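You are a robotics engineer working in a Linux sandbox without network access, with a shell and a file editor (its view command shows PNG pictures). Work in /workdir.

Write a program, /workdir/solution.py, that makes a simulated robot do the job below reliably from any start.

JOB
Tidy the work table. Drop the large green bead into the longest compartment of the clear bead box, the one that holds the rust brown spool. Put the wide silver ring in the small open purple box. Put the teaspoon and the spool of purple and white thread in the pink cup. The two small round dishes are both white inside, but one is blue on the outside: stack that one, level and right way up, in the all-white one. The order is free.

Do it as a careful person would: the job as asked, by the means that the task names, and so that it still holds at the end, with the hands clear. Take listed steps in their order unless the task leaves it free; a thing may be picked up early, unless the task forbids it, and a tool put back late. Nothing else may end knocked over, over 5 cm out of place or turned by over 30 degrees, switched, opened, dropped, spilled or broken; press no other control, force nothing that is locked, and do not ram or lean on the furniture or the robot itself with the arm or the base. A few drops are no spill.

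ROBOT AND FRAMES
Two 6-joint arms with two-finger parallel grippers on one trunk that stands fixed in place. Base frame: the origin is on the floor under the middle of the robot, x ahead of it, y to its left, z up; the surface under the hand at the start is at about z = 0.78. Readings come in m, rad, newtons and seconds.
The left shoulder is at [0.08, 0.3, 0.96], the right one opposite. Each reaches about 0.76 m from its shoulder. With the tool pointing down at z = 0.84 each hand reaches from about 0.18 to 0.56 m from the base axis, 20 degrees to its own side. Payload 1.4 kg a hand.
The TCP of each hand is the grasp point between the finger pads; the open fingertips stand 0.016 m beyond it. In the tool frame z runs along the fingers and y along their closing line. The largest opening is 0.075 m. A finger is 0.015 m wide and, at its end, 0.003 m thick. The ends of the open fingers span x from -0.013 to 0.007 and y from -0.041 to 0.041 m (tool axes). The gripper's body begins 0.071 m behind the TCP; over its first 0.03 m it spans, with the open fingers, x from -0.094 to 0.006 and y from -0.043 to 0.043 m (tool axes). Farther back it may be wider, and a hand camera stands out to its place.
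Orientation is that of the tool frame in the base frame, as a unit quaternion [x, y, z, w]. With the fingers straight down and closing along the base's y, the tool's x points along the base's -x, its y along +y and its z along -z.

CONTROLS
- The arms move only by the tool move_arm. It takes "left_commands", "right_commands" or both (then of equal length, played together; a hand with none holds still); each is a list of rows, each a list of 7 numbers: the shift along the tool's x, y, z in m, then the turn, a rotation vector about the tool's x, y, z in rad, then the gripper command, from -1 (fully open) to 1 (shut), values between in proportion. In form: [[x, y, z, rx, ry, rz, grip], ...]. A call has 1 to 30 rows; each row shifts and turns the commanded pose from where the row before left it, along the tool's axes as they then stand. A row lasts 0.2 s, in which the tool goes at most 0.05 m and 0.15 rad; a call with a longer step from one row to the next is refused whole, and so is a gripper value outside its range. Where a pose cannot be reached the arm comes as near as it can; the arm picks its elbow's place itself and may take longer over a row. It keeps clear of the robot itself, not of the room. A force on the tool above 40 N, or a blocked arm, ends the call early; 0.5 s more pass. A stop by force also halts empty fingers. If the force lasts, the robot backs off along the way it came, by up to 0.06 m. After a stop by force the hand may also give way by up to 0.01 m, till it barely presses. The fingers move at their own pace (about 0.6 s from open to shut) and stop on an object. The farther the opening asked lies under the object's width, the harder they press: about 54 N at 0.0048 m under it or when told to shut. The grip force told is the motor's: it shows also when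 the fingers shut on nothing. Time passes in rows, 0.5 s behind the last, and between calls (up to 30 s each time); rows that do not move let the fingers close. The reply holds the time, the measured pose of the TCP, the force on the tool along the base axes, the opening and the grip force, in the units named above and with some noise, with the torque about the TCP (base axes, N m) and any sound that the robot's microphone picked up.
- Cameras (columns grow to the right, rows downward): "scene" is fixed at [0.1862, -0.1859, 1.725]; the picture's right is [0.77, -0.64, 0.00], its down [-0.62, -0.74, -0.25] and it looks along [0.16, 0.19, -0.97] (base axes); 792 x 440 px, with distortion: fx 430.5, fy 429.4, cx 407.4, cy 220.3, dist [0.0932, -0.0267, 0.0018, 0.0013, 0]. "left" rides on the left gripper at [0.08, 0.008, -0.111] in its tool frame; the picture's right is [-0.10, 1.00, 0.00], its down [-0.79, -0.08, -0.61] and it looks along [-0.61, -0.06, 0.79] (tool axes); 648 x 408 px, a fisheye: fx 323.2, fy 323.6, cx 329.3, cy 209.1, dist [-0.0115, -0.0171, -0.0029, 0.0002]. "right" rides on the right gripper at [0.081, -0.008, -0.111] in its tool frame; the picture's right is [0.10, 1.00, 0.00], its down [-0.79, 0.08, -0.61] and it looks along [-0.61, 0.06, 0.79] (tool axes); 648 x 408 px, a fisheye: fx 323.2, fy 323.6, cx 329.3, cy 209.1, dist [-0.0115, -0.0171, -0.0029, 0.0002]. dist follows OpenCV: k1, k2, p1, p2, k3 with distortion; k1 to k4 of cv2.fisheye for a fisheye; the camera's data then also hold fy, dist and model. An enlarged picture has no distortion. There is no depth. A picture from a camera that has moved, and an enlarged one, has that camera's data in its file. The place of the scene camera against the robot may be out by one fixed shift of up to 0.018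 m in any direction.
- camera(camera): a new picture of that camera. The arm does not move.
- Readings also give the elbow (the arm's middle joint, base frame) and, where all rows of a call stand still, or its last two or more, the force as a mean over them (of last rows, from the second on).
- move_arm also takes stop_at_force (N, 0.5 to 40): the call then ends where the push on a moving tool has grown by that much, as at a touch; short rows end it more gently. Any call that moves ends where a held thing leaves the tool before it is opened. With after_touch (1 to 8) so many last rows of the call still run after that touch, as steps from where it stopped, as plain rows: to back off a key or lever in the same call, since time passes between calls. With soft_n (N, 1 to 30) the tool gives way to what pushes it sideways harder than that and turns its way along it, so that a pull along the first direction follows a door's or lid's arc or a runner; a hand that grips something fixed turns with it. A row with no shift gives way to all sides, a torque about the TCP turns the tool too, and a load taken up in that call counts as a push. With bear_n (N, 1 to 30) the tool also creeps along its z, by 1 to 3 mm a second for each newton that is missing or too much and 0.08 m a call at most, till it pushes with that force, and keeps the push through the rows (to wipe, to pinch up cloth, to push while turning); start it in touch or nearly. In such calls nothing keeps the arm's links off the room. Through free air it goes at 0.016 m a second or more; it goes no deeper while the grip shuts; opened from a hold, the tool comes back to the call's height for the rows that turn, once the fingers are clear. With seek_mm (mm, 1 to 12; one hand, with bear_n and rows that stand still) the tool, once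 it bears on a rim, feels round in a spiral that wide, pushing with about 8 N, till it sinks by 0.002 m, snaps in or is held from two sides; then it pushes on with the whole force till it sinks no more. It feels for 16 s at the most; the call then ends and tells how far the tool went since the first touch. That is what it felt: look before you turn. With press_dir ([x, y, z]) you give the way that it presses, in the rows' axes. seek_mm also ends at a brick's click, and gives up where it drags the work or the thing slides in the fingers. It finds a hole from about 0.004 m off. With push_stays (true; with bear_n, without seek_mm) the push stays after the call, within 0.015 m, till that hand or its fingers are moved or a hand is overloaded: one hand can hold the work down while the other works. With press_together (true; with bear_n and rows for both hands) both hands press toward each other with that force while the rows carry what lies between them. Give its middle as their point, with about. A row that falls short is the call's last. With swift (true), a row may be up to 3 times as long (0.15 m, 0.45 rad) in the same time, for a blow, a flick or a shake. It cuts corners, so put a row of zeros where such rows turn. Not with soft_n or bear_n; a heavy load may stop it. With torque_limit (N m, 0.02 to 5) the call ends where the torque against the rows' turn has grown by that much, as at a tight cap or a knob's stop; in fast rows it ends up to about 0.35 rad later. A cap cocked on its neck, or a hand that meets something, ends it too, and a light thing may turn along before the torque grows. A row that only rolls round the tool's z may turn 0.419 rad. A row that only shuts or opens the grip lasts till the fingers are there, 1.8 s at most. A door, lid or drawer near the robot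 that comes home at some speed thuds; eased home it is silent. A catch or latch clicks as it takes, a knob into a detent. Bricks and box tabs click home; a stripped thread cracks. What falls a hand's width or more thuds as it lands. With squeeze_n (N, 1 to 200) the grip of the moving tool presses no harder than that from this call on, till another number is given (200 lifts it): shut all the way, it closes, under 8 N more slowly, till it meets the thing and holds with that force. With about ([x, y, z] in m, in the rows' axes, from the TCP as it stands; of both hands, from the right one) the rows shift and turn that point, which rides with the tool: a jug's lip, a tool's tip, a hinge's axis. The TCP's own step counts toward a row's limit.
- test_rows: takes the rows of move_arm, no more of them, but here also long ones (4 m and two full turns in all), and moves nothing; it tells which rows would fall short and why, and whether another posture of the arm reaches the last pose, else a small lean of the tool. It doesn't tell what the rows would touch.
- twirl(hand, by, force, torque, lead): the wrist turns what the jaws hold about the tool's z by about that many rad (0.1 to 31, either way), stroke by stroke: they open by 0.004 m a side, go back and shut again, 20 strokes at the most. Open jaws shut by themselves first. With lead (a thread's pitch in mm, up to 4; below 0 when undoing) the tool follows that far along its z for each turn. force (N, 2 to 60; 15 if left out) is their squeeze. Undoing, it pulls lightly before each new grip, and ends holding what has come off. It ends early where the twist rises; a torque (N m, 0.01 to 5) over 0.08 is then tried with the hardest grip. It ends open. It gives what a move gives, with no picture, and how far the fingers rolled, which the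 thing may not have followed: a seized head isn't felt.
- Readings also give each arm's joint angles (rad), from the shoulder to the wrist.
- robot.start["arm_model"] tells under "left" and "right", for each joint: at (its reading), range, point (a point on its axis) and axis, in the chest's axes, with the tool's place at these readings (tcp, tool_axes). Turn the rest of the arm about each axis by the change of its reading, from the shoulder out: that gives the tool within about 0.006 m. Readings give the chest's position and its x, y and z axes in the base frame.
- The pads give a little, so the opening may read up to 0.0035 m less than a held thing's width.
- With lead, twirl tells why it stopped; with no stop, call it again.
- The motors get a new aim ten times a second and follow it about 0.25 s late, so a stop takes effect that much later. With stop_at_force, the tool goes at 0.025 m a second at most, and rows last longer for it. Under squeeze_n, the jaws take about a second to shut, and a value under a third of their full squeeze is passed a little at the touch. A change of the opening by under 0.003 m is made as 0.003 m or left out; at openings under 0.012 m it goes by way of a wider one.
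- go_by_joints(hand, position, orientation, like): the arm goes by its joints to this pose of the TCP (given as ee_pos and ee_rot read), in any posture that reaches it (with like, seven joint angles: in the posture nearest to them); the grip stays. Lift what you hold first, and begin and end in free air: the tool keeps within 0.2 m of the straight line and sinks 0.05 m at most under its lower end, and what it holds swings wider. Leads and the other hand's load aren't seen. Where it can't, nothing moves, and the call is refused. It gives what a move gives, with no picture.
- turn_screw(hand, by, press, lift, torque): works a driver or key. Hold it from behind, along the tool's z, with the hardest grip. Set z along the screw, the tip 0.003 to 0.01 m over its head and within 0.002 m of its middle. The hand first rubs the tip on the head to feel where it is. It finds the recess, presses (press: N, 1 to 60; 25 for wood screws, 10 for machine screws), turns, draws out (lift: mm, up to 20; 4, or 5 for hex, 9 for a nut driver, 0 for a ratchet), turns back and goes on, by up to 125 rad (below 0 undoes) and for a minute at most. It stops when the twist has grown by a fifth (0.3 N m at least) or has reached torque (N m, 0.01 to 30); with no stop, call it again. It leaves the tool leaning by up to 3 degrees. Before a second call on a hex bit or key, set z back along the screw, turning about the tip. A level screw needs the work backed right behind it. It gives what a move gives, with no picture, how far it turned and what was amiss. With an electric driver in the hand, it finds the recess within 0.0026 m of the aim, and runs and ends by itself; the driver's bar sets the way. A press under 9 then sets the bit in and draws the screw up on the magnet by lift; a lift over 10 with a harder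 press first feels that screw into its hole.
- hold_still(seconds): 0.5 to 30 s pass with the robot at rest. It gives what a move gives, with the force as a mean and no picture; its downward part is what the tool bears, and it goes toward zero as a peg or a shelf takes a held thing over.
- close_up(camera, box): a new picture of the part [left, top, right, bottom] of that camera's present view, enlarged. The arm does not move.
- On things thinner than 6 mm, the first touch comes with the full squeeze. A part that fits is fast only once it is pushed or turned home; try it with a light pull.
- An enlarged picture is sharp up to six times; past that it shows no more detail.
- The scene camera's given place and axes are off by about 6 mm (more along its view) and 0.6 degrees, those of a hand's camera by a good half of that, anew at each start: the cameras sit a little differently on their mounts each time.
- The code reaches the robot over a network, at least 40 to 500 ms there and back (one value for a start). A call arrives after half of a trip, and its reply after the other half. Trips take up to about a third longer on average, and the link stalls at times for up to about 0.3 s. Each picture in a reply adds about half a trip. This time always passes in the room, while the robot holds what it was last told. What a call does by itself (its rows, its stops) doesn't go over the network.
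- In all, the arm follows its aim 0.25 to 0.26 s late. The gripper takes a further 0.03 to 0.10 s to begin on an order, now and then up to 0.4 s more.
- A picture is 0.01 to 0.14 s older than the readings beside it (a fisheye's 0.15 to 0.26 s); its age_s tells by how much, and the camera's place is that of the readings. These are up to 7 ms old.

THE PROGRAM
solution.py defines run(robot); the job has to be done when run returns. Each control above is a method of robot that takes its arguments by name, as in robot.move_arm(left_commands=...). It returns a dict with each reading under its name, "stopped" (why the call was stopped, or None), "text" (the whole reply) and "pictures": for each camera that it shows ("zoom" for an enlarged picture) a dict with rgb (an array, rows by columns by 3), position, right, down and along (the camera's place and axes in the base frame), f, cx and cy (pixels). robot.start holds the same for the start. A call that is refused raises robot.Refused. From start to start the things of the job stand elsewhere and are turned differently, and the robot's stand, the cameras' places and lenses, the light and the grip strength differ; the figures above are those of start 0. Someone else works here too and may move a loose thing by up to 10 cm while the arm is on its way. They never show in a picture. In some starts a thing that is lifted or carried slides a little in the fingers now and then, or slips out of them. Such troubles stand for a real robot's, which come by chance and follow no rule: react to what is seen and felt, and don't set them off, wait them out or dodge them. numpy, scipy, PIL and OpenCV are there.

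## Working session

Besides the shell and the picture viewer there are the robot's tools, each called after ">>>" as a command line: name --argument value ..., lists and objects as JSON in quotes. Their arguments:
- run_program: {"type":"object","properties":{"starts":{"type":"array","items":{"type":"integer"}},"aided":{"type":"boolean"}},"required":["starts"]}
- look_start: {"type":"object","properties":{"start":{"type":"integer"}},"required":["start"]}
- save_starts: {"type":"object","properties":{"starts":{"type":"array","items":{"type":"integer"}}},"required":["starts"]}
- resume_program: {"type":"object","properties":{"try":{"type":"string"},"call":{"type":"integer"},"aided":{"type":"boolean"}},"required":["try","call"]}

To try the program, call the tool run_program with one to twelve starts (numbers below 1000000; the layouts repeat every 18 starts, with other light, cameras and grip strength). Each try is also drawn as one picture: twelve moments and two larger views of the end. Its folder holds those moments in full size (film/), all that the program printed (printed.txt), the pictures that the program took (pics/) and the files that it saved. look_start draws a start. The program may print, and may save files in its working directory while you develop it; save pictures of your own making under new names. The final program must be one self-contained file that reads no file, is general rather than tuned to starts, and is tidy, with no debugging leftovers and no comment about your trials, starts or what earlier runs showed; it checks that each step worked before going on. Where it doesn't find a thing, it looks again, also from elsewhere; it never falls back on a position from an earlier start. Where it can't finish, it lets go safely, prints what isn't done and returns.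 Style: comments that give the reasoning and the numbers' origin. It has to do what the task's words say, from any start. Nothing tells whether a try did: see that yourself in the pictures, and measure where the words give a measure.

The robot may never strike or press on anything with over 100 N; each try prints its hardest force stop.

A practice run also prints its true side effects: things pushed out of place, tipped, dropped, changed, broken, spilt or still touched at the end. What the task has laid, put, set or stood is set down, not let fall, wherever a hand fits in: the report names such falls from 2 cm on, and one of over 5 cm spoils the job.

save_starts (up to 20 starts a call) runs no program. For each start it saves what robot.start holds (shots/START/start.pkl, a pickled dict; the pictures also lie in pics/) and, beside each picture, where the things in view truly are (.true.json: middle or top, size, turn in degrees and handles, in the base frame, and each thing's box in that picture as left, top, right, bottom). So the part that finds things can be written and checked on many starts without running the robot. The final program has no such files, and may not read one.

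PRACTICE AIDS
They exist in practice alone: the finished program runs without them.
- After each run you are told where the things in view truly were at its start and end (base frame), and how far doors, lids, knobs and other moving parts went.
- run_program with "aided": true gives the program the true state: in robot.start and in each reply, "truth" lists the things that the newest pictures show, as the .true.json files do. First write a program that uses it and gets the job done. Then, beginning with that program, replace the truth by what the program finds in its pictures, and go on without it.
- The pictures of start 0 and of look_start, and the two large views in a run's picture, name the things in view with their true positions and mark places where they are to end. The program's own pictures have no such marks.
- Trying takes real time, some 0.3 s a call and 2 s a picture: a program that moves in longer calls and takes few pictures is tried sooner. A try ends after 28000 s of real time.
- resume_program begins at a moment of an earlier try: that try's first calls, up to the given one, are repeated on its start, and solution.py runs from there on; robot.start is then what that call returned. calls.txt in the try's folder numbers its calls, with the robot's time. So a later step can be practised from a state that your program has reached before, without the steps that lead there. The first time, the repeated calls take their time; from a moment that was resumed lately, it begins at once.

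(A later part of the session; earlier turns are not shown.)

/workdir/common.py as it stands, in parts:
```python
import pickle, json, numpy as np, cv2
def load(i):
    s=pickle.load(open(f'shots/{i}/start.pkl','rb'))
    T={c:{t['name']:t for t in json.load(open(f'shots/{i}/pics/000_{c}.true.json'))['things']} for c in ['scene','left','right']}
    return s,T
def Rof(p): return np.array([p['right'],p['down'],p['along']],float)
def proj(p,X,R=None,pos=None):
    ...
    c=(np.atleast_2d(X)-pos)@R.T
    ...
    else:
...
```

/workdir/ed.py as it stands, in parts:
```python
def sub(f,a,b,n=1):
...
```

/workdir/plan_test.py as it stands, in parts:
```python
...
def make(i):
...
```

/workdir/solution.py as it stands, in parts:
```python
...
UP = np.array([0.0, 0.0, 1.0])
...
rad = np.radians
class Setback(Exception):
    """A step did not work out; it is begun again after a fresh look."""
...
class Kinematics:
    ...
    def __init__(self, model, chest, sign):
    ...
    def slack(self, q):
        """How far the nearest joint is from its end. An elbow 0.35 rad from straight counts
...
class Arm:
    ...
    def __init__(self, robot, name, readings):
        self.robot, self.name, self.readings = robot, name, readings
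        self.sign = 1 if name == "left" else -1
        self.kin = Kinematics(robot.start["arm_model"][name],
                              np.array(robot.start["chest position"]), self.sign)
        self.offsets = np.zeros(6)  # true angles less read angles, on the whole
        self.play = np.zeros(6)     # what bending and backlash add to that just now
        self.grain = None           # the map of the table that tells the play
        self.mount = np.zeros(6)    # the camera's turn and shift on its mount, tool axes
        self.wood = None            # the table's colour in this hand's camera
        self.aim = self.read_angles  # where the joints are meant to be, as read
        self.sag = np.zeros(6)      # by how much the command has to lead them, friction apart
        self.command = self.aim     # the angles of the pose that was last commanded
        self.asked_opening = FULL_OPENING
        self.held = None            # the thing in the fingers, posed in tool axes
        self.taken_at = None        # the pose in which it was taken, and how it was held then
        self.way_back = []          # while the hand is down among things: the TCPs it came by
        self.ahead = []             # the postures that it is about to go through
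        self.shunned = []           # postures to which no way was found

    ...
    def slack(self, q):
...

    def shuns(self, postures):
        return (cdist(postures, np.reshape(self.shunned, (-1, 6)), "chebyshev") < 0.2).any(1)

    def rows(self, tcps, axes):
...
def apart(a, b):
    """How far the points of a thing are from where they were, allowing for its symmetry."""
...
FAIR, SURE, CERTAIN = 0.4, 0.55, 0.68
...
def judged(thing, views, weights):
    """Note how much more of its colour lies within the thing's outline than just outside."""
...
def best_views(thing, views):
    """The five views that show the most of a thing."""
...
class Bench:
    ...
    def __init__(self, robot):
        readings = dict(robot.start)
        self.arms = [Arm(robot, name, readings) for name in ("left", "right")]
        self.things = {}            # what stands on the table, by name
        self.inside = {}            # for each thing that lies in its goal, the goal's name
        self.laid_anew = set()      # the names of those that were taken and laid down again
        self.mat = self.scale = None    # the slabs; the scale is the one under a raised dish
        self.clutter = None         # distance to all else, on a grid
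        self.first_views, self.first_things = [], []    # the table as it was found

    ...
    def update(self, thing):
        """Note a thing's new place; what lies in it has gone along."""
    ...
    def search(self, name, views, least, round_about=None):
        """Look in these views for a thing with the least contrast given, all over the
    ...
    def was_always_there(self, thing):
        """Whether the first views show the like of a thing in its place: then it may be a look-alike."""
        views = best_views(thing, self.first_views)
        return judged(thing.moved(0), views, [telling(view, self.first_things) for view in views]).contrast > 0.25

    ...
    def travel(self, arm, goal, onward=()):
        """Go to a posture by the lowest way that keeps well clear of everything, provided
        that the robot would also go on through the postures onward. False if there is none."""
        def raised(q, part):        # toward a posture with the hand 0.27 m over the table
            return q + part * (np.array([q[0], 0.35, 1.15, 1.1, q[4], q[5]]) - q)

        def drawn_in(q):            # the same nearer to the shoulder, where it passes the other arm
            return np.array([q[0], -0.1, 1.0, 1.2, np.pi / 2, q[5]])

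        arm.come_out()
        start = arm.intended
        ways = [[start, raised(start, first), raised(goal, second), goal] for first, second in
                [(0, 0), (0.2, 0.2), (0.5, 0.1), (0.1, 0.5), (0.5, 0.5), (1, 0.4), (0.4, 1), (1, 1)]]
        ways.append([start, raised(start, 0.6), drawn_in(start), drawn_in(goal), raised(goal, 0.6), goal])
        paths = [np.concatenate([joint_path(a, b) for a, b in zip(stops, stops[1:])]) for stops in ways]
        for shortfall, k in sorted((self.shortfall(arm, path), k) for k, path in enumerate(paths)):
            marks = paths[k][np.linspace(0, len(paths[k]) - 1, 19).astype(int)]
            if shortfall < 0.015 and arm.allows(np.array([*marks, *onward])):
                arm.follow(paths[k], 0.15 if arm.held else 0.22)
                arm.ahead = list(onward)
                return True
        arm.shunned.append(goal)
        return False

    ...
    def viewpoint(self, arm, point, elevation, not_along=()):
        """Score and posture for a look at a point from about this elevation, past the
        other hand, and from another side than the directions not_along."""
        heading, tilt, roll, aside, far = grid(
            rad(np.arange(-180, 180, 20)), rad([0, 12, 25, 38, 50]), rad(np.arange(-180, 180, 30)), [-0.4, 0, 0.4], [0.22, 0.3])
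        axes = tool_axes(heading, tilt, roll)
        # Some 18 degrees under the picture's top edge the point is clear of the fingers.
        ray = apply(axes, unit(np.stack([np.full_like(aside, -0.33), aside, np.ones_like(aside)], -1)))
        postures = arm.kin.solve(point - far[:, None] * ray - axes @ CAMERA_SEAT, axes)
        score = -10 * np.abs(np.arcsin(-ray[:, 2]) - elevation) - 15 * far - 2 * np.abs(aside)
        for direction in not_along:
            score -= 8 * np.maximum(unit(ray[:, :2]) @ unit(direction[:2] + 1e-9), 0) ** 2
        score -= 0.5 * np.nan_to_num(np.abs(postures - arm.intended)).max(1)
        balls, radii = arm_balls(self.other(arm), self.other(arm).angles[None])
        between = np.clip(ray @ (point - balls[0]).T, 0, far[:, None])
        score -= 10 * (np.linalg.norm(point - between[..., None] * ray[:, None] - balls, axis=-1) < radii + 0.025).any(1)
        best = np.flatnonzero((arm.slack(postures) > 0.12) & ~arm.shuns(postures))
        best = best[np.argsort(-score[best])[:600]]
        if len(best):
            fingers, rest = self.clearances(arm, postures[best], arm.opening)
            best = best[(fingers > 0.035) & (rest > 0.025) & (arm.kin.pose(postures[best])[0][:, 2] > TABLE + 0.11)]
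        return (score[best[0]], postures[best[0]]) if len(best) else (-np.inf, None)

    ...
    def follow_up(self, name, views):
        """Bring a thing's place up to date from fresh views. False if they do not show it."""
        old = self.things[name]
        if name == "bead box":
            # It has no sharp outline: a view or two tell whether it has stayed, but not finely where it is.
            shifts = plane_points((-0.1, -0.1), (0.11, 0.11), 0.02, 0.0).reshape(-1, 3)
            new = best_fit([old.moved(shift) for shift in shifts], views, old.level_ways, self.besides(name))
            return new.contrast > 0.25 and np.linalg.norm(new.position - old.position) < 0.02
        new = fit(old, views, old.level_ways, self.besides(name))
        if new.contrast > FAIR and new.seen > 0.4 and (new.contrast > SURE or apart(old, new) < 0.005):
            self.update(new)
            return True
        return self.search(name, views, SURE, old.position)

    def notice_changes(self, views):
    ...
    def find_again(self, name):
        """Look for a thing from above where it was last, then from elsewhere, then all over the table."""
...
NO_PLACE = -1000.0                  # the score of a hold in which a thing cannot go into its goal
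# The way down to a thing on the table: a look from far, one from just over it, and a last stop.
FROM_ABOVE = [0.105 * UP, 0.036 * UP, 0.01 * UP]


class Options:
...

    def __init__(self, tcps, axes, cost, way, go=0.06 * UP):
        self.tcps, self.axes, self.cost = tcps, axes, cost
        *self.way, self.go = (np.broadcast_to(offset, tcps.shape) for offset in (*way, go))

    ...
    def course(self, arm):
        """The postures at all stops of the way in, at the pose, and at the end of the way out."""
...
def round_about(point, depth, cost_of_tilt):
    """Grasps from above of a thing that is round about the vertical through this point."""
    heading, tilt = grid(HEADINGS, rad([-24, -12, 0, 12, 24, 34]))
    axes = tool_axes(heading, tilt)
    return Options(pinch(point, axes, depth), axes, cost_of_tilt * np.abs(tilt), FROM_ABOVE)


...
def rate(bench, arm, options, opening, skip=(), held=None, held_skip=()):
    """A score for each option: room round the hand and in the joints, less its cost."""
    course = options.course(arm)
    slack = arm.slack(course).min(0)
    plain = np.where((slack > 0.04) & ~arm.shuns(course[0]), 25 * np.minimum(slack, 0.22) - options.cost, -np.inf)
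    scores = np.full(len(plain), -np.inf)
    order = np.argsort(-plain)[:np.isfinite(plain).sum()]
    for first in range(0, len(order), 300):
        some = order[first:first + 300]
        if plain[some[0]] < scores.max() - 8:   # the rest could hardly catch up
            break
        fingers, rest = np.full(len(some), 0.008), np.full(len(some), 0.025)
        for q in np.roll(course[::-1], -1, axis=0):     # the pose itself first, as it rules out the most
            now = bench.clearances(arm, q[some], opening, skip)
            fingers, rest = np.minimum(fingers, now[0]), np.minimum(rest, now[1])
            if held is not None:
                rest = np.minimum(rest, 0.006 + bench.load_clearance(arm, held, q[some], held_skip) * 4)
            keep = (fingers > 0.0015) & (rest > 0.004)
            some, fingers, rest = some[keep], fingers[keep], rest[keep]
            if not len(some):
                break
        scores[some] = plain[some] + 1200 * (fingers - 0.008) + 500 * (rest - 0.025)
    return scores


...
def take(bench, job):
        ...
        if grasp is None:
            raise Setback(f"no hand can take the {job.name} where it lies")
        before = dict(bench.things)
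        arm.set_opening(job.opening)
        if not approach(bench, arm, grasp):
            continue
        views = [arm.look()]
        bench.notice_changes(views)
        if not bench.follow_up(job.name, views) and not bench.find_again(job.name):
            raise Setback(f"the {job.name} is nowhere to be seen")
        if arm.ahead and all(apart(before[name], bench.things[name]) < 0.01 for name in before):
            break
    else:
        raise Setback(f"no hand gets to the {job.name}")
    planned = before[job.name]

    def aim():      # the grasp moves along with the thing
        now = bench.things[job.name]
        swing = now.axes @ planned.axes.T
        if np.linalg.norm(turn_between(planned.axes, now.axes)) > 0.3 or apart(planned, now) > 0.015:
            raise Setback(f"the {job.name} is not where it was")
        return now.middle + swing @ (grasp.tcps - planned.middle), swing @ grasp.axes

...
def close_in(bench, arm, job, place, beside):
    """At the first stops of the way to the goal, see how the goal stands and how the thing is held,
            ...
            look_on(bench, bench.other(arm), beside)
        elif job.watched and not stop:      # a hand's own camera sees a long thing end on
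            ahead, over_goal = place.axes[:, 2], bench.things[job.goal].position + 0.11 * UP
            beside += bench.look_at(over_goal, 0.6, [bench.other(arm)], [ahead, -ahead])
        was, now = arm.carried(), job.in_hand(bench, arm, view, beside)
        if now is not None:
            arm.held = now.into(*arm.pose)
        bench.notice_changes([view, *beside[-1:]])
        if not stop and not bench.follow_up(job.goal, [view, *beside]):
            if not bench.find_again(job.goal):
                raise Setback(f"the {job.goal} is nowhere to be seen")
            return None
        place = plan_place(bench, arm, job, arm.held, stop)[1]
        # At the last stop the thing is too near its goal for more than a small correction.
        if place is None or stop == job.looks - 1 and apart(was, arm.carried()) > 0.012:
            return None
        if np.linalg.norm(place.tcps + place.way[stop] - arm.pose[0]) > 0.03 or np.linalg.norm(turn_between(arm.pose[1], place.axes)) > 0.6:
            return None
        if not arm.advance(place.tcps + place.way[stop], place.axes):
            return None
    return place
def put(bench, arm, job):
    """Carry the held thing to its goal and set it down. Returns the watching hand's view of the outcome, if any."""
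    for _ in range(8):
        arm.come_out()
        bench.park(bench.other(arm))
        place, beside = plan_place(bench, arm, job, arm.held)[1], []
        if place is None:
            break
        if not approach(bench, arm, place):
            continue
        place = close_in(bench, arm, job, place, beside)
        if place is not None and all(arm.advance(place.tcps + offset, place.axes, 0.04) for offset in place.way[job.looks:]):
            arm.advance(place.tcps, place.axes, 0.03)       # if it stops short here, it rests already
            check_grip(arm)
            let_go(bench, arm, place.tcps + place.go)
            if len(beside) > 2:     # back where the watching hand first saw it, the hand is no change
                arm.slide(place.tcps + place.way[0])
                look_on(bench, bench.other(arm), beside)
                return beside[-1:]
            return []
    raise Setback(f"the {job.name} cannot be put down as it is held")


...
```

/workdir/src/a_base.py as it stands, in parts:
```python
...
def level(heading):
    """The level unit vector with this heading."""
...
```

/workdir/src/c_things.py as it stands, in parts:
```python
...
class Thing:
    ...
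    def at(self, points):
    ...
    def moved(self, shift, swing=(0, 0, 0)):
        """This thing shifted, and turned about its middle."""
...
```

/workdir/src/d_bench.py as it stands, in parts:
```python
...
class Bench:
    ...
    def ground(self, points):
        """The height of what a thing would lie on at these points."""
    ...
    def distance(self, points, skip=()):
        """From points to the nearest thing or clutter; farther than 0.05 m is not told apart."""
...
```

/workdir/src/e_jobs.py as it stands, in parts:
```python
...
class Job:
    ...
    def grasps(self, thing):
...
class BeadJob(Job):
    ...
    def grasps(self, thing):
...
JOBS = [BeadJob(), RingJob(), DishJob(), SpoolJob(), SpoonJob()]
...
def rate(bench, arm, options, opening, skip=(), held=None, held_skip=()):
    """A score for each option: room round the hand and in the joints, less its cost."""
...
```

```bash
cd /workdir && cat src/c_things.py; cat build.sh; cat dev/full.py; cat tv.sh; cat plan_test.py
```

```text
# ------------------------------------------------------------------ the things

def circle(radius, z, count=24):
    return radius * level(np.arange(count) * 2 * np.pi / count) + z * UP


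def circles(*profile):
    return np.concatenate([circle(radius, z) for radius, z in profile])


def block_edges(middle, half):
    """Points along a block's edges, which a fisheye shows bent."""
    points = np.stack(grid(*[np.linspace(-1, 1, 5)] * 3), -1)
    return np.unique(middle + half * points[(np.abs(points) == 1).sum(1) >= 2], axis=0)


def lathed(profile, thickness, order=(0, 1, 2)):
    """Distance to a wall of this thickness whose line (radius, z) is turned about the z axis."""
    starts, steps = np.array(profile[:-1]), np.diff(profile, axis=0)

    def distance(points):
        x, y, z = (points[..., k] for k in order)
        r, nearest = np.hypot(x, y), np.inf
        for (r0, z0), (dr, dz) in zip(starts, steps):
            along = np.clip(((r - r0) * dr + (z - z0) * dz) / (dr * dr + dz * dz), 0, 1)
            nearest = np.minimum(nearest, np.hypot(r - r0 - along * dr, z - z0 - along * dz))
        return nearest - thickness / 2
    return distance


def blocks(*corners):
    """Distance to blocks, each given by its lowest and its highest corner."""
    def distance(points):
        nearest = np.inf
        for low, high in corners:
            beyond = np.maximum(low - points, points - high)
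            nearest = np.minimum(nearest, np.linalg.norm(np.maximum(beyond, 0), axis=-1) + np.minimum(beyond.max(-1), 0))
        return nearest
    return distance


class Shape:
    """A kind of thing in its own frame, which has its origin under the thing's middle.

    layers: for each colour the convex parts that show in it. hole: a part that does not.
    distance: of points from the solid thing. period: the turn after which it looks the same.
    unseen: parts that take up room but are not looked for."""

    def __init__(self, layers, distance, period=0.0, hole=None, unseen=()):
        self.layers, self.distance, self.period, self.hole = layers, distance, period, hole
        shown = np.concatenate([part for parts in layers.values() for part in parts])
        self.points = np.concatenate([shown, *unseen])
        self.radius = np.hypot(*shown[:, :2].T).max()
        self.middle = (shown[:, 2].min() + shown[:, 2].max()) / 2 * UP

    def signed_parts(self, colour):
        return [(1, part) for part in self.layers[colour]] + ([] if self.hole is None else [(-1, self.hole)])


DISH_RADIUS, DISH_HEIGHT = 0.055, 0.024
DISH_WALL = lathed([(0.0, 0.003), (0.032, 0.003), (0.0535, 0.0225)], 0.005)
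CUP_FLOOR, CUP_HEIGHT, CUP_INSIDE = 0.004, 0.075, (0.0255, 0.039)    # inside radius at floor and rim
SPOOL_RADIUS, SPOOL_HALF = 0.019, 0.0455
BOX_FLOOR = 0.003
# The teaspoon's handle as (x, height, half width), and its bowl.
HANDLE = np.array([[-0.070, 0.002, 0.004], [-0.052, 0.002, 0.0047], [-0.010, 0.009, 0.0035], [0.025, 0.0125, 0.0025]])
HANDLE_PARTS = [np.array([[x, side * half, z + up] for x, z, half in HANDLE[k:k + 2] for side in (-1, 1) for up in (-0.001, 0.001)])
                for k in range(3)]
BOWL = np.concatenate([circle(1, 0) * [0.023, 0.0145, 0] + [0.047, 0, 0.012],
                       circle(1, 0, 12) * [0.012, 0.0075, 0] + [0.047, 0, 0.003]])
# The bead box: the long compartment runs along x; its spool lies toward -x.
CASE_HALF, CASE_HEIGHT, CELL_Y, CELL_HALF = np.array([0.121, 0.086]), 0.038, -0.0215, 0.020

SHAPES = {
    "bead": Shape({"green": [circles((0.0055, 0.0), (0.0085, 0.004), (0.0085, 0.010), (0.0055, 0.014))]},
                  lathed([(0.0, 0.007), (0.002, 0.007)], 0.014)),
    "ring": Shape({"silver": [circles((0.0145, 0.003), (0.013, 0.006))]},
                  lathed([(0.0115, 0.0029), (0.0115, 0.0031)], 0.006), hole=circle(0.009, 0.005)),
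    "purple box": Shape({"purple": [block_edges([0, 0, 0.013], [0.043, 0.043, 0.013])]},
                        blocks(([-0.043, -0.043, 0], [0.043, 0.043, BOX_FLOOR]),
                               *[([-0.043, y, 0], [0.043, y + 0.003, 0.026]) for y in (-0.043, 0.04)],
                               *[([x, -0.043, 0], [x + 0.003, 0.043, 0.026]) for x in (-0.043, 0.04)]), np.pi / 2),
    "cup": Shape({"pink": [circles((0.028, 0.0), (0.0415, CUP_HEIGHT))]},
                 lathed([(0.0, 0.0025), (0.027, 0.0025), (0.0405, 0.0735)], 0.003)),
    "spool": Shape({"spool": [circles((0.012, -SPOOL_HALF), *[(0.0185, x) for x in np.linspace(-0.039, 0.039, 4)],
                                      (0.012, SPOOL_HALF))[:, [2, 0, 1]] + SPOOL_RADIUS * UP]},
                   lambda p: lathed([(0.013, -0.04), (0.013, 0.04)], 0.012, (1, 2, 0))(p - SPOOL_RADIUS * UP), np.pi),
    # What shows of the spool and the spoon once they stand in the cup.
    "spool's top": Shape({"yellow": [circle(0.013, 0.0)]}, None),
    "spoon's handle": Shape({"silver": HANDLE_PARTS[:2]}, None),
    "spoon": Shape({"silver": [BOWL, *HANDLE_PARTS]},
                   blocks(([-0.07, -0.005, 0], [-0.02, 0.005, 0.008]), ([-0.02, -0.004, 0.005], [0.025, 0.004, 0.014]),
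                          ([0.025, -0.0145, 0], [0.07, 0.0145, 0.014])), 2 * np.pi),
    "white dish": Shape({"white": [circles((0.033, 0.0), (DISH_RADIUS, DISH_HEIGHT))]}, DISH_WALL),
    "blue dish": Shape({"white": [circle(DISH_RADIUS, DISH_HEIGHT)]}, DISH_WALL, unseen=[circle(0.033, 0.0)]),
    "bead box": Shape({"clear": [np.concatenate([block_edges([0, 0, 0], [*CASE_HALF - 0.004, 0]),
                                                 block_edges([0, 0, CASE_HEIGHT], [*CASE_HALF, 0])])],
                       "rust": [block_edges([-0.044, CELL_Y, 0.033], [0.042, 0.015, 0.002])]},
                      blocks(([*-CASE_HALF, 0], [CASE_HALF[0], CELL_Y - CELL_HALF, CASE_HEIGHT]),
                             ([-CASE_HALF[0], CELL_Y + CELL_HALF, 0], [*CASE_HALF, CASE_HEIGHT]),
                             ([*-CASE_HALF, 0], [0, 0, CASE_HEIGHT]), ([*-CASE_HALF, 0], [*CASE_HALF, 0.002]),
                             ([CASE_HALF[0] - 0.005, -CASE_HALF[1], 0], [*CASE_HALF, CASE_HEIGHT])), 2 * np.pi),
}


class Thing:
    """A thing at a pose: its origin and its axes as columns."""

    def __init__(self, name, position, axes):
        self.name, self.shape, self.position, self.axes = name, SHAPES[name], position, axes
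        self.contrast = self.seen = 0.0     # how well it matched, and how much of it was in sight

    def at(self, points):
        return self.position + points @ self.axes.T

    @property
    def middle(self):
        return self.at(self.shape.middle)

    def own(self, points):
        return (points - self.position) @ self.axes

    def distance(self, points):
        return self.shape.distance(self.own(points))

    def into(self, tcp, axes):
        """This thing, posed in a tool's axes."""
        return Thing(self.name, (self.position - tcp) @ axes, axes.T @ self.axes)

    def out_of(self, tcp, axes):
        """This thing, posed in a tool's axes, back in the base frame."""
        return Thing(self.name, tcp + axes @ self.position, axes @ self.axes)

    @property
    def level_ways(self):
        return ANY_WAY[[0, 1, 5] if self.shape.period else [0, 1]]

    def moved(self, shift, swing=(0, 0, 0)):
        """This thing shifted, and turned about its middle."""
        axes = turn(swing) @ self.axes
        return Thing(self.name, self.middle + shift - axes @ self.shape.middle, axes)

    def outlines(self, view, colour):
        return [(sign, cv2.convexHull(view.pixels(self.at(part)).astype(np.float32))[:, 0])
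                for sign, part in self.shape.signed_parts(colour)]

    def silhouette(self, view, colour):
        mask = np.zeros(view.clear.shape, np.uint8)
        for sign, outline in self.outlines(view, colour):
            cv2.fillConvexPoly(mask, np.round(outline * 8).astype(np.int32), int(sign > 0), shift=3)
        return mask


def stances(name):
    """The thing over the origin, in each way that it can come to rest."""
    lying = Thing(name, np.zeros(3), np.eye(3))
    return [lying, lying.moved((SPOOL_HALF - SPOOL_RADIUS) * UP, [0, -np.pi / 2, 0])] if name == "spool" else [lying]


def apart(a, b):
    """How far the points of a thing are from where they were, allowing for its symmetry."""
    return cdist(a.at(a.shape.points), b.at(b.shape.points)).min(1).max()


# ------------------------------------------------------------------ finding things

# A thing that is there shows a contrast of 0.55 to 0.95; look-alikes mostly under 0.5, and 0.6 at the most.
FAIR, SURE, CERTAIN = 0.4, 0.55, 0.68
# The ways a fit may move a thing, each by a first step: shifts, then turns.
ANY_WAY = np.diag([0.003, 0.003, 0.003, 0.05, 0.05, 0.05])


def sum_inside(row_sums, outline):
    """The sum of an image inside a convex outline, from its running sums along the
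    rows (Green's theorem). It changes smoothly with the outline, which a fit needs."""
    closed = np.concatenate([outline, outline[:1]])
    marks = np.concatenate([[0], np.cumsum(np.linalg.norm(np.diff(closed, axis=0), axis=1))])
    at = np.linspace(0, marks[-1], 161)
    x, y = np.interp(at, marks, closed[:, 0]), np.interp(at, marks, closed[:, 1])
    return map_coordinates(row_sums, [(y[1:] + y[:-1]) / 2 + 1, (x[1:] + x[:-1]) / 2 + 0.5],
                           order=1, mode="nearest") @ np.diff(y)


def telling(view, others):
    """How much each pixel tells: nothing where it shows the hand or another known thing."""
    weight = view.clear.astype(np.float32)
    for other in others:
        for colour in other.shape.layers:
            weight *= 1 - other.silhouette(view, colour) * view.colour(colour)
    return weight


def fit(thing, views, ways, others=()):
    return best_fit([thing], views, ways, others)


def best_fit(guesses, views, ways, others):
    """Move the best of the guesses in the given ways till its outlines best enclose its colours."""
    weights = [telling(view, others) for view in views]
    sums = [(view, colour, np.pad((2 * view.colour(colour) - 1) * weight, 1).cumsum(1))
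            for view, weight in zip(views, weights) for colour in guesses[0].shape.layers]

    def match(trial):
        return sum(sign * sum_inside(row_sums, outline) for view, colour, row_sums in sums
                   for sign, outline in trial.outlines(view, colour))

    def cost(x):    # the first term holds back what the pictures do not tell
        return 0.5 * x @ x - match(thing.moved(*np.split(x @ ways, 2)))

    thing, x = max(guesses, key=match), np.zeros(len(ways))
    for size in (1.5, 0.5):
        x = minimize(cost, x, method="Nelder-Mead", options={
            "initial_simplex": x + size * np.vstack([np.zeros(len(x)), np.eye(len(x))]),
            "xatol": 0.05, "fatol": 1.0, "maxfev": 60 * len(x)}).x
    return judged(thing.moved(*np.split(x @ ways, 2)), views, weights)


def judged(thing, views, weights):
    """Note how much more of its colour lies within the thing's outline than just outside."""
    contrasts = []
    for colour in thing.shape.layers:
        inside, round_it, seen = np.zeros(2), np.zeros(2), [0.0]
        for view, weight in zip(views, weights):
            mask = thing.silhouette(view, colour)
            band = (cv2.dilate(mask, np.ones((13, 13), np.uint8)) - cv2.dilate(mask, np.ones((3, 3), np.uint8))) * view.clear
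            inside += (view.colour(colour) * weight * mask).sum(), (weight * mask).sum()
            round_it += (view.colour(colour) * weight * band).sum(), band.sum()
            area = sum(sign * cv2.contourArea(outline) for sign, outline in thing.outlines(view, colour))
            seen.append(min(1.0, (weight * mask).sum() / (area + 1)))
        contrasts.append((inside[0] / (inside[1] + 10) - round_it[0] / (round_it[1] + 10), max(seen)))
    thing.contrast, thing.seen = np.mean(contrasts, 0)
    return thing


def best_views(thing, views):
    """The five views that show the most of a thing."""
    points = thing.at(thing.shape.points)[None]
    return sorted(views, key=lambda view: -view.sees(points).mean() ** 2 * view.sharpness(thing.middle))[:5]


def likely_places(stance, views, low, high, ground, others, count=3):
    """Where between the corners low and high a thing may stand so, at the heights that ground
    gives: the best matches of its outline from above with the mean of the views' colours."""
    shape = stance.shape
    step = 0.002 if shape.radius < 0.1 else 0.004
    half = int((shape.radius + 0.012) / step)
    points = plane_points(np.subtract(low, half * step), np.add(high, half * step), step, stance.middle[2])
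    points[..., 2] += ground(points)
    weights = [telling(view, others) for view in views]
    maps = {colour: overhead(views, [view.colour(colour) for view in views], points, weights) for colour in shape.layers}
    headings = np.arange(0, shape.period + 1e-6, 0.006 / shape.radius)
    scores = []
    for heading in headings:
        score = 0
        for colour in shape.layers:
            mask = np.zeros((2 * half + 1,) * 2, np.uint8)
            for sign, part in shape.signed_parts(colour):
                flat = (stance.at(part) @ turn(heading * UP).T)[:, 1::-1] / step + half
                cv2.fillConvexPoly(mask, cv2.convexHull(np.round(flat * 8).astype(np.int32)), int(sign > 0), shift=3)
            band = cv2.dilate(mask, np.ones((9, 9), np.uint8)) - mask
            score += cv2.matchTemplate(maps[colour], (mask / mask.sum() - band / band.sum()).astype(np.float32), cv2.TM_CCORR)
        scores.append(score)
    best, turned, places = np.max(scores, 0), np.argmax(scores, 0), []
    for _ in range(count):
        i, j = np.unravel_index(best.argmax(), best.shape)
        if best[i, j] < 0.1:
            break
        places.append(stance.moved(points[i + half, j + half] - stance.middle, headings[turned[i, j]] * UP))
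        cv2.circle(best, (int(j), int(i)), int(shape.radius / step), 0, -1)
    return places


def candidates(name, views, low, high, ground, others):
    """All fair matches of a thing standing on that ground, the best first."""
    found = [fit(guess, best_views(guess, views), guess.level_ways, others)
             for stance in stances(name) for guess in likely_places(stance, views, low, high, ground, others)]
    return sorted((thing for thing in found if thing.contrast > FAIR and thing.seen > 0.4), key=lambda thing: -thing.contrast)


def rim_pixels(view, middle):
    """Going outward from a dish's bright middle, the first steep fall in brightness on each line."""
    spokes = view.pixels(middle) + np.arange(10, 200)[:, None, None] * circle(1, 0, 120)[:, :2]
    light, clear = (cv2.remap(image, spokes.astype(np.float32), None, cv2.INTER_LINEAR)
                    for image in (view.light, view.clear.astype(np.float32)))
    fall = light[:-4] - light[4:]
    edge = (fall[:-1] > 0.1) & (fall[:-1] > fall[1:]) & np.minimum.accumulate(clear > 0.99)[5:]
    return spokes[edge.argmax(0) + 2, np.arange(120)][edge.any(0)]


def fit_rim(dish, views):
    """Fit a dish's place and slant to the edge of its white inside, which stands out against glare and
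    grey walls too. Its contrast is then the share of the rim in which such an edge was found."""
    def gaps(x):    # in pixels, from each edge point to the rim
        rim = dish.moved(*np.split(x @ ANY_WAY[:5], 2)).at(circle(DISH_RADIUS - 0.001, DISH_HEIGHT, 90))
        return np.concatenate([
            np.interp(heading_of(found - middle), heading_of(outline), np.hypot(*outline.T), period=2 * np.pi)
            - np.hypot(*(found - middle).T) for view, middle, found in zip(views, middles, edges)
            for outline in [view.pixels(rim) - middle]])

    middles = [view.pixels(dish.at(DISH_HEIGHT * UP)) for view in views]
    edges, x = [rim_pixels(view, dish.at(DISH_HEIGHT * UP)) for view in views], np.zeros(5)
    for noise in (8.0, 3.0, 1.0):
        x = least_squares(lambda x: np.append(softened(gaps(x)[:, None] / noise), 0.6 * x), x, max_nfev=20).x
    new = dish.moved(*np.split(x @ ANY_WAY[:5], 2))
    new.contrast = (np.abs(gaps(x)) < 1.5).sum() / (120 * len(views))
    return new


class Slab:
    """A level rectangle that things can lie on: it encloses the large patches of its
    colour, or only the one under a thing that stands on it."""

    def __init__(self, colour, views, top, under=None):
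        points = plane_points(REACH_LOW, REACH_HIGH, 0.004, top)
        weights = [telling(view, [under] if under else []) for view in views]
        patch = overhead(views, [view.colour(colour) for view in views], points, weights) > 0.5
        near = np.linalg.norm(points - under.position, axis=-1) < under.shape.radius if under else np.ones_like(patch)
        patch = patch | near if under else patch
        _, labels, stats, _ = cv2.connectedComponentsWithStats(
            cv2.morphologyEx(patch.astype(np.uint8), cv2.MORPH_OPEN, np.ones((4, 4), np.uint8)))
        kept = [label for label in np.unique(labels[near]) if label and stats[label, cv2.CC_STAT_AREA] > 300]
        middle, size, angle = cv2.minAreaRect(points[np.isin(labels, kept)][:, :2].astype(np.float32)) if kept else ((0, 0), (0, 0), 0)
        self.middle, self.half, self.axes = np.array([*middle, top]), np.array(size) / 2 + 0.003, turn(rad(angle) * UP)

    def beside(self, points):
        """How far points lie outside its edges."""
        return (np.abs((points - self.middle) @ self.axes)[..., :2] - self.half).max(-1)
#!/bin/bash
# usage: build.sh [dev tail]   -> solution.py
cd /workdir
cat src/a_base.py src/b_view.py $(ls src/[c-j]_*.py 2>/dev/null) > solution.py
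if [ -n "$1" ]; then cat dev/log.py "$@" >> solution.py; fi
python3 -m py_compile solution.py && wc -l solution.py
TRACE = open('trace.txt', 'w')
NAMES={'large green ceramic bead':'bead','wide silver ring':'ring','flat bracelet box':'purple box','long cell of the bead box':'bead box','bead spoon':'spoon','weighing cup':'cup','spool of purple and white waxed thread':'spool','dish for finished pieces':'blue dish','trinket dish':'white dish'}
DEV = {}
def tr(*a):
    R = DEV['R']; t = next((l[3]['t'] for l in LOG[::-1] if l[0] != 'note' and 't' in l[3]), 0)
    pics = sum(l[0] == 'camera' for l in LOG)
    print('%3d p%d %5.1f' % (R.n, pics, t), *a, file=TRACE, flush=True)
def mm(v): return '(' + ' '.join('%.1f' % (1000 * x) for x in v) + ')'
def vs_truth(th):
    T = {NAMES.get(k): v for k, v in DEV['R'].truth.items()}
    p = th.at(np.array([0, CELL_Y, 0])) if th.name == 'bead box' else th.middle
    s = '%s %s c%.2f s%.2f' % (th.name, p.round(3), th.contrast, th.seen)
    if th.name in T:
        t = T[th.name]; P = th.shape.period
        s += ' err' + mm(p - np.array(t.get('centre') or t['top']))
        if P: s += ' %.0f' % np.degrees((heading_of(th.axes[:, 0]) - rad(t['yaw']) + P / 2) % P - P / 2)
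    return s
def wrap_fn(owner, name, after=None, before=None):
    f = owner[name] if isinstance(owner, dict) else getattr(owner, name)
    def g(*a, **k):
        if before: before(*a, **k)
        t0 = time.process_time()
        try: r = f(*a, **k)
        except Setback as e:
            if not getattr(e, 'told', 0): tr('SETBACK in', name, e); e.told = 1
            raise
        DEV['dt'] = time.process_time() - t0
        if after: after(r, *a, **k)
        return r
    if isinstance(owner, dict): owner[name] = g
    else: setattr(owner, name, g)
def posetext(tcp, axes):
    z = axes[:, 2]
    return '%s h%d t%d camz%+.0f' % (tcp.round(3), np.degrees(heading_of(z)), np.degrees(np.arccos(np.clip(-z[2], -1, 1))), 1000 * (axes @ CAMERA_SEAT)[2])
def snap(bench):
    return dict(things={n: (t.position, t.axes) for n, t in bench.things.items()},
                held={a.name: (a.held.name, a.held.position, a.held.axes) for a in bench.arms if a.held})
def after_survey(r, b):
    for th in b.things.values(): tr('survey', vs_truth(th))
    pickle.dump(dict(cal=[(a.offsets, a.mount, a.kin.shift) for a in b.arms], slabs=[s and vars(s) for s in (b.mat, b.scale)], clutter=b.clutter.astype(np.float32), **snap(b)), open('bench.pkl', 'wb'))
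G = globals()
wrap_fn(Bench, '__init__', lambda r, b, robot: DEV.update(B=b))
wrap_fn(Bench, 'survey', after_survey)
wrap_fn(Bench, 'follow_up', lambda r, b, n, *a, **k: tr('follow_up', r, vs_truth(b.things[n]) if n in b.things else n))
wrap_fn(Bench, 'find_again', lambda r, b, n: tr('found', r, vs_truth(b.things[n]) if n in b.things else n), lambda b, n, *a: tr('find_again', n))
wrap_fn(Bench, 'travel', lambda r, b, a, g, *x: r or tr('NO WAY', a.name, posetext(*a.kin.pose(g))))
wrap_fn(Arm, 'look', lambda r, a: a.grain and (note('play', r.play), tr('  look', a.name[0], mm(a.pose[0] - a.kin.pose(a.read_angles + a.offsets)[0]))), lambda a: note('state', snap(DEV['B'])))
wrap_fn(Arm, 'advance', lambda r, a, *x, **k: tr('  adv' if r else 'BLOCKED', a.name[0], mm(a.miss), 'lead', mm(a.kin.pose(a.command)[0] - a.kin.pose(a.aim)[0]), 'z%.4f' % a.pose[0][2], 'F', np.round(a.readings[a.name + '_ft_force'])))
wrap_fn(Arm, 'allows', lambda r, a, p: r or tr('DISALLOWED', a.name, posetext(*a.kin.pose(p[-1])), LOG[-1][3].get('text', '')[:200].replace(chr(10), ' ')))
wrap_fn(Arm, 'set_opening', lambda r, a, *x, **k: tr('  opening', a.name[0], x, a.opening, a.readings[a.name + '_grip_force'], a.pose[0].round(4)))
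wrap_fn(G, 'plan_grasp', lambda r, b, j, *a: tr('GRASP' if not any(x.held for x in b.arms) else '  prospect', j.name, '%.0f' % r[0], r[1] and r[1].name, r[1] and posetext(r[2].tcps, r[2].axes), 'cpu%.0f' % DEV['dt']))
def after_place(r, b, arm, j, held, *a):
    if arm.held is held and r[1] is not None:
        th = held.out_of(r[1].tcps, r[1].axes)
        tr('PLACE', j.name, '%.0f' % r[0], posetext(r[1].tcps, r[1].axes), 'low%.3f' % th.at(th.shape.points)[:, 2].min(), 'held', mm(held.middle), held.axes[:, 0].round(2), held.axes[:, 2].round(2), 'c%.2f' % held.contrast, 'open', arm.opening, vs_truth(arm.carried()).split('err')[-1])
wrap_fn(G, 'plan_place', after_place)
wrap_fn(G, 'is_done', lambda r, b, j, *a: tr('DONE', j.name, r, vs_truth(b.things[j.name]) if j.name in b.things else ''))
for n_ in ('take', 'put', 'lay_down', 'close_in'): wrap_fn(G, n_)
_run = run
def run(robot):
    def body(R):
        DEV['R'] = R; _run(R)
    dev_run(robot, body)

def before_let_go(bench, arm, *a):
    if DEV['R'].truth: DEV['R'].camera(camera=arm.name)
    th = arm.carried()
    tr('RELEASE', vs_truth(th), 'low%.3f' % th.at(th.shape.points)[:, 2].min(), 'tilt', DEV['R'].truth.get({v: k for k, v in NAMES.items()}[th.name], {}).get('tilt'))
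wrap_fn(G, 'let_go', None, before_let_go)
def in_hand_after(r, j, b, arm, v, beside):
    if r is not None: tr('HOLD', 'moved %.1f' % (1000 * apart(arm.carried(), r)), 'turn %.1f' % np.degrees(np.linalg.norm(turn_between(arm.carried().axes, r.axes))), vs_truth(r), 'tilt %.0f' % np.degrees(np.arccos(r.axes[2, 2])), DEV['R'].truth.get({v: k for k, v in NAMES.items()}[r.name], {}).get('tilt'))
    elif j.name != 'spoon' or len(beside) > 2: tr('HOLD unseen', j.name)
for c_ in (DishJob, SpoolJob, SpoonJob): wrap_fn(c_, 'in_hand', in_hand_after)
wrap_fn(Bench, 'notice_changes', lambda r, b, *a: [tr('NOTICED', vs_truth(t)) for n, t in b.things.items() if t is not DEV['nb'].get(n)], lambda b, *a: DEV.update(nb=dict(b.things)))
#!/bin/bash
f=$(ls runs/$1*/trace.txt | head -1)
sed -n "/${2:-GRASP}/,/${3:-zzzz}/p" $f | grep -v -E "  adv|  look|  opening . \\(0.0[0-7][0-9]|${X:-zzzz}" | cut -c1-${W:-170}
exec(open('off.py').read())
from common import load
import copy
def describe(arm,o):
    z=o.axes[:,2]; q=arm.kin.solve(o.tcps,o.axes); f,r=B.clearances(arm,q[None],0.03 if not hasattr(describe,'op') else describe.op,describe.skip)
    return 'z%.3f h%d t%d camz%+.0f sl%.2f f%.0f r%.0f'%(o.tcps[2],np.degrees(heading_of(z)),np.degrees(np.arccos(np.clip(-z[2],-1,1))),1000*(o.axes@CAMERA_SEAT)[2],arm.slack(q),f[0]*1e3,r[0]*1e3)
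def make(i):
    s,TT=load(i); T={}
    for c in TT: T.update({NAMES.get(k,k):v for k,v in TT[c].items()})
    B=Bench(Fake(s))
    for a in B.arms:
        q=posture(a,*PARKED); a.aim=q-a.zeros; a.readings[a.name+'_joint angles']=np.insert(a.aim,2,0)
    for n,k in TN.items():
        t=T[k]; p=pos(t).copy(); p[2]=t['foot_top_z'][0] if 'foot_top_z' in t else .784; R=turn(rad(t['yaw'])*UP) if SHAPES[n].period else np.eye(3)
        if n=='bead box': p=p-R@[0,CELL_Y,0]
        B.things[n]=Thing(n,p,R)
    c=B.things['blue dish'].position; B.scale=mkslab(dict(middle=c+[-.018,0,.0005],half=np.array([.11,.085]),axes=np.eye(3)))
    B.mat=mkslab(dict(middle=np.array([c[0]+.0,c[1]+.29,MAT]),half=np.array([.125,.39]),axes=np.eye(3))); B.first_things=list(B.things.values())
    lp=plane_points(REACH_LOW,REACH_HIGH,VOXEL,TABLE); P=lp[:,:,None]+np.arange(0,.18,VOXEL)[:,None]*UP-c*[1,1,0]
    taken=((np.hypot(P[...,0]-.03,P[...,1]+.205)<.076)&(P[...,2]<.9))|((abs(P[...,0]+.06)<.035)&(abs(P[...,1]+.205)<.04)&(P[...,2]<.84))
    B.clutter=distance_transform_edt(~taken)*VOXEL-VOXEL/2
    return B
for i in map(int,sys.argv[2:]):
    B=make(i)
    for job in JOBS:
        t=time.time()
        if job.name[:3] not in sys.argv[1] and sys.argv[1]!='all':
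            if job.name=='spool':
                R=turn([0,-np.pi/2,0]); B.things['spool']=Thing('spool',B.things['cup'].at(np.array([.0,0,CUP_FLOOR+SPOOL_HALF]))-R@SHAPES['spool'].middle,R)
            elif job.name!='spoon': B.things.pop(job.name)
            continue
        tot,arm,g=plan_grasp(B,job)
        if g is None: print(i,job.name,'NO GRASP'); continue
        if tot<-500:
            arm.held=B.things.pop(job.name).into(g.tcps,g.axes); arm.taken_at=(g.tcps,g.axes,arm.held); o=plan_laying(B,arm,job)
            B.things[job.name]=th=arm.held.out_of(o.tcps,o.axes); arm.held=None; B.laid_anew.add(job.name)
            tot,arm,g2=plan_grasp(B,job); print(i,job.name,'RELAY',(o.tcps-g.tcps).round(2),np.degrees(turn_between(g.axes,o.axes)[2]).round(),round(tot)); g=g2
        held=B.things[job.name].into(g.tcps,g.axes); sc,p=plan_place(B,arm,job,held)
        describe.skip=(job.name,); describe.op=job.opening; a=describe(arm,g); describe.op=job.width[1]+.006
        th=held.out_of(p.tcps,p.axes); low=th.at(th.shape.points)[:,2].min()
        print(i,job.name[:5],arm.name[0],a,'->',describe(arm,p),'low%.3f sc%.0f tot%.0f %.0fs'%(low,sc,tot,time.time()-t))
        B.things.pop(job.name)
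        if job.name=='spool':
            R=turn([0,-np.pi/2,0]); B.things['spool']=Thing('spool',B.things['cup'].at(np.array([.0,0,CUP_FLOOR+SPOOL_HALF]))-R@SHAPES['spool'].middle,R)
```

```bash
cd /workdir && cat ed.py && cp -r src src_bak_018 && cat > /tmp/e1.py <<'EOF'
exec(open('ed.py').read())
A,B,C,D,E,F=['src/%s.py'%n for n in ('a_base','b_view','c_things','d_bench','e_jobs','f_work')]
sub(A,'''        self.shunned = []           # postures to which no way was found''','''        self.shunned = []           # postures that have not served, each with what its like costs from now on''')
sub(A,'''    def shuns(self, postures):
        return (cdist(postures, np.reshape(self.shunned, (-1, 6)), "chebyshev") < 0.2).any(1)
''','''    def dislike(self, postures):
        return sum(np.where(np.abs(postures - posture).max(1) < 0.2, cost, 0) for posture, cost in self.shunned)
''')
sub(D,"arm.shunned.append(goal)","arm.shunned.append((goal, np.inf))")
sub(D,"score -= 0.5 * np.nan_to_num(np.abs(postures - arm.intended)).max(1)","score -= 0.5 * np.nan_to_num(np.abs(postures - arm.intended)).max(1) + arm.dislike(postures)")
sub(D,"(arm.slack(postures) > 0.12) & ~arm.shuns(postures)","(arm.slack(postures) > 0.12) & np.isfinite(score)")
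sub(E,"np.where((slack > 0.04) & ~arm.shuns(course[0]), 25 * np.minimum(slack, 0.22) - options.cost, -np.inf)","np.where(slack > 0.04, 25 * np.minimum(slack, 0.22) - options.cost - arm.dislike(course[0]), -np.inf)")
# way from above
sub(E,'''# The way down to a thing on the table: a look from far, one from just over it, and a last stop.
FROM_ABOVE = [0.105 * UP, 0.036 * UP, 0.01 * UP]
''','')
sub(E,'''    def __init__(self, tcps, axes, cost, way, go=0.06 * UP):
        self.tcps, self.axes, self.cost = tcps, axes, cost
''','''    def __init__(self, tcps, axes, cost, way=None, go=0.06 * UP):
        self.tcps, self.axes, self.cost = tcps, axes, cost
        if way is None:     # down to a thing on the table: a look from far, one from just over it, a last stop
            way = [0.058 * UP - 0.05 * axes[..., 2], 0.036 * UP, 0.01 * UP]
''')
s=open(E).read(); s=s.replace(', FROM_ABOVE)',')'); open(E,'w').write(s)
sub(E,"rad([-24, -12, 0, 12, 24, 34]))","rad([-24, -12, 0, 12, 24, 34, 42, 48]))")
# follow up
sub(D,"return new.contrast > 0.25 and np.linalg","return new.contrast > 0.15 and np.linalg")
sub(D,'''        if new.contrast > FAIR and new.seen > 0.4 and (new.contrast > SURE or apart(old, new) < 0.005):
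            self.update(new)
            return True
        return self.search(name, views, SURE, old.position)
''','''        stayed = new.contrast > FAIR and apart(old, new) < 0.005
        if new.seen > 0.4 and (stayed or new.contrast > SURE):
            self.update(new)
            return True
        return stayed and new.seen > 0.15 or self.search(name, views, SURE, old.position)

    def in_sight(self, name, views):
        """Whether a hand that has come to a thing may go on. If its views do not show the thing, that is
        looked for and the hand has to come anew; found where it was, it is just hard to see from there."""
        old, hard_to_see, self.hard_to_see = self.things[name], self.hard_to_see, None
        if self.follow_up(name, views) or name == hard_to_see:
            return True
        if not self.find_again(name):
            raise Setback(f"the {name} is nowhere to be seen")
        if apart(old, self.things[name]) < 0.02:
            self.hard_to_see = name
        return False
''')
sub(D,'''        self.mat = self.scale = None ''','''        self.hard_to_see = None     # the name of one that was just missed though it was there
        self.mat = self.scale = None ''')
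sub(D,'''        views = best_views(thing, self.first_views)
        return judged(''','''        if any(first.name == thing.name and apart(first, thing) < 0.02 for first in self.first_things):
            return False
        views = best_views(thing, self.first_views)
        return judged(''')
sub(D,'"""Whether the first views show the like of a thing in its place: then it may be a look-alike."""','"""Whether the first views show something else like a thing in its place: then it may be a look-alike."""')
sub(F,'''        if not bench.follow_up(job.name, views) and not bench.find_again(job.name):
            raise Setback(f"the {job.name} is nowhere to be seen")
        if arm.ahead and all(apart(before[name], bench.things[name]) < 0.01 for name in before):
            break
    else:
        raise Setback(f"no hand gets to the {job.name}")
''','''        if bench.in_sight(job.name, views) and all(apart(before[name], bench.things[name]) < 0.01 for name in before):
            break
    else:
        raise Setback(f"no hand gets to the {job.name}")
    arm.shunned.append((arm.intended, 4))       # should this go fail, the next is rather made in another way
''')
sub(F,'''        if not stop and not bench.follow_up(job.goal, [view, *beside]):
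            if not bench.find_again(job.goal):
                raise Setback(f"the {job.goal} is nowhere to be seen")
            return None
''','''        if not stop and not bench.in_sight(job.goal, [view, *beside]):
            return None
''')
sub(F,'''        place = close_in(bench, arm, job, place, beside)
''','''        first, place = arm.intended, close_in(bench, arm, job, place, beside)
        arm.shunned.append((first, 2))
''')
EOF
python3 /tmp/e1.py && ./build.sh dev/full.py && grep -n "shuns\|FROM_ABOVE" solution.py; time python3 plan_test.py bea 13 2 5 8 11 0
```

```text
def sub(f,a,b,n=1):
    f='/workdir/'+f; s=open(f).read(); assert s.count(a)==n,(f,a,s.count(a)); open(f,'w').write(s.replace(a,b))
def between(f,a,b,new):
    f='/workdir/'+f; s=open(f).read(); i=s.index(a); j=s.index(b,i) if b else len(s); open(f,'w').write(s[:i]+new+s[j:])
2118 solution.py
13 bead l z0.798 h-14 t34 camz+47 sl0.23 f60 r32 -> z0.845 h-30 t61 camz+40 sl0.11 f6 r24 low0.830 sc-23 tot-22 0s
2 bead l z0.797 h0 t0 camz+111 sl0.38 f17 r55 -> z0.843 h0 t61 camz+40 sl0.09 f6 r25 low0.830 sc-24 tot-19 1s
5 bead l z0.798 h-29 t23 camz+69 sl0.43 f70 r55 -> z0.830 h-29 t54 camz+2 sl0.14 f6 r26 low0.814 sc-13 tot-10 4s
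8 bead l z0.797 h0 t0 camz+111 sl0.42 f17 r54 -> z0.842 h-14 t62 camz-2 sl0.18 f7 r29 low0.830 sc-19 tot-14 2s
11 bead l z0.797 h0 t0 camz+111 sl0.52 f38 r55 -> z0.828 h-29 t48 camz+18 sl0.26 f6 r39 low0.814 sc-11 tot-5 7s
0 bead l z0.797 h0 t0 camz+111 sl0.58 f9 r51 -> z0.828 h-29 t48 camz+18 sl0.26 f6 r39 low0.814 sc-11 tot-5 6s
real	0m21.587s
user	0m24.313s
sys	0m0.072s
```

```bash
cd /workdir && cat > reach_test.py <<'EOF'
src=open('plan_test.py').read().split('for i in map')[0]
exec(src)
rng=np.random.default_rng(0)
for i in map(int,sys.argv[2:]):
    B=make(i)
    for job in JOBS:
        if job.name[:3] not in sys.argv[1]: continue
        t0=B.things[job.name]; out=[]
        for a in rad(np.arange(0,360,45)):
            th=t0.moved(0.095*level(np.array(a)))
            th.position[2]=B.ground(th.position)
            pts=th.at(th.shape.points)
            if B.distance(pts,(job.name,)).min()<0.01: out.append('-'); continue
            B.things[job.name]=th
            best=max(rate(B,arm,job.grasps(th),job.opening,(job.name,)).max() for arm in B.arms)
            out.append('%.0f'%best+('' if np.isfinite(best) else str(th.position[:2].round(2))))
        B.things[job.name]=t0
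        print(i,job.name,t0.position[:2].round(2),' '.join(out),flush=True)
EOF
time python3 reach_test.py bea,rin $(seq 0 17)
```

```text
0 bead [0.42 0.22] 6 6 6 - - 6 6 6
0 ring [0.44 0.35] 5 6 6 6 6 - 6 6
1 bead [0.44 0.05] 3 4 6 6 - -5 - -16
1 ring [0.46 0.28] 2 5 6 6 - - 6 5
2 bead [0.49 0.2 ] 3 3 - - 6 6 5 3
2 ring [0.43 0.17] 3 - - 1 6 6 6 4
3 bead [0.52 0.17] 2 3 6 6 - 6 3 2
3 ring [0.46 0.31] 1 5 6 6 6 - 6 5
4 bead [0.38 0.1 ] 6 - - 6 - 6 6 6
4 ring [0.34 0.22] - 6 6 6 6 6 - -
5 bead [0.54 0.16] - 2 4 6 6 6 3 2
5 ring [0.54 0.29] - 0 4 6 - 6 3 -0
6 bead [0.5  0.17] - 3 6 6 - 6 3 2
6 ring [0.44 0.3 ] 5 6 6 6 6 - - 6
7 bead [0.59 0.14] - -1 3 - - 2 2 -2
7 ring [0.52 0.29] -0 1 6 6 6 - - 1
8 bead [0.46 0.15] 3 5 6 - - 6 6 3
8 ring [0.45 0.29] 4 6 6 6 6 - 6 6
9 bead [0.53 0.31] 2 3 4 6 6 - 5 3
9 ring [0.48 0.3 ] 1 3 6 6 6 - - 3
10 bead [0.44 0.18] 3 6 6 6 6 6 - -
10 ring [0.4  0.14] - 6 6 6 6 6 6 -
11 bead [0.44 0.18] 4 6 6 6 6 6 - 5
11 ring [0.33 0.35] 6 6 6 6 6 6 6 6
12 bead [0.45 0.17] - 5 6 6 - - - 3
12 ring [0.32 0.25] 6 6 6 6 5 6 - -
13 bead [0.59 0.04] - -1 2 3 - 2 -6 -12
13 ring [0.58 0.32] -2 -2 1 6 6 6 1 -2
14 bead [0.49 0.26] 3 3 - 6 - 6 6 3
14 ring [0.48 0.34] 1 2 6 6 6 - - 3
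15 bead [0.51 0.07] 1 2 5 - 6 -inf[0.45 0.01] 3 0
15 ring [0.38 0.31] 6 6 6 6 6 6 - -
16 bead [ 0.38 -0.02] 3 6 6 6 6 4 - 3
16 ring [0.32 0.17] 6 6 6 - - - 6 6
17 bead [0.56 0.21] 1 2 3 6 6 6 3 2
17 ring [0.51 0.24] 0 1 6 6 6 - 5 1
real	0m10.059s
user	0m10.156s
sys	0m0.092s
```

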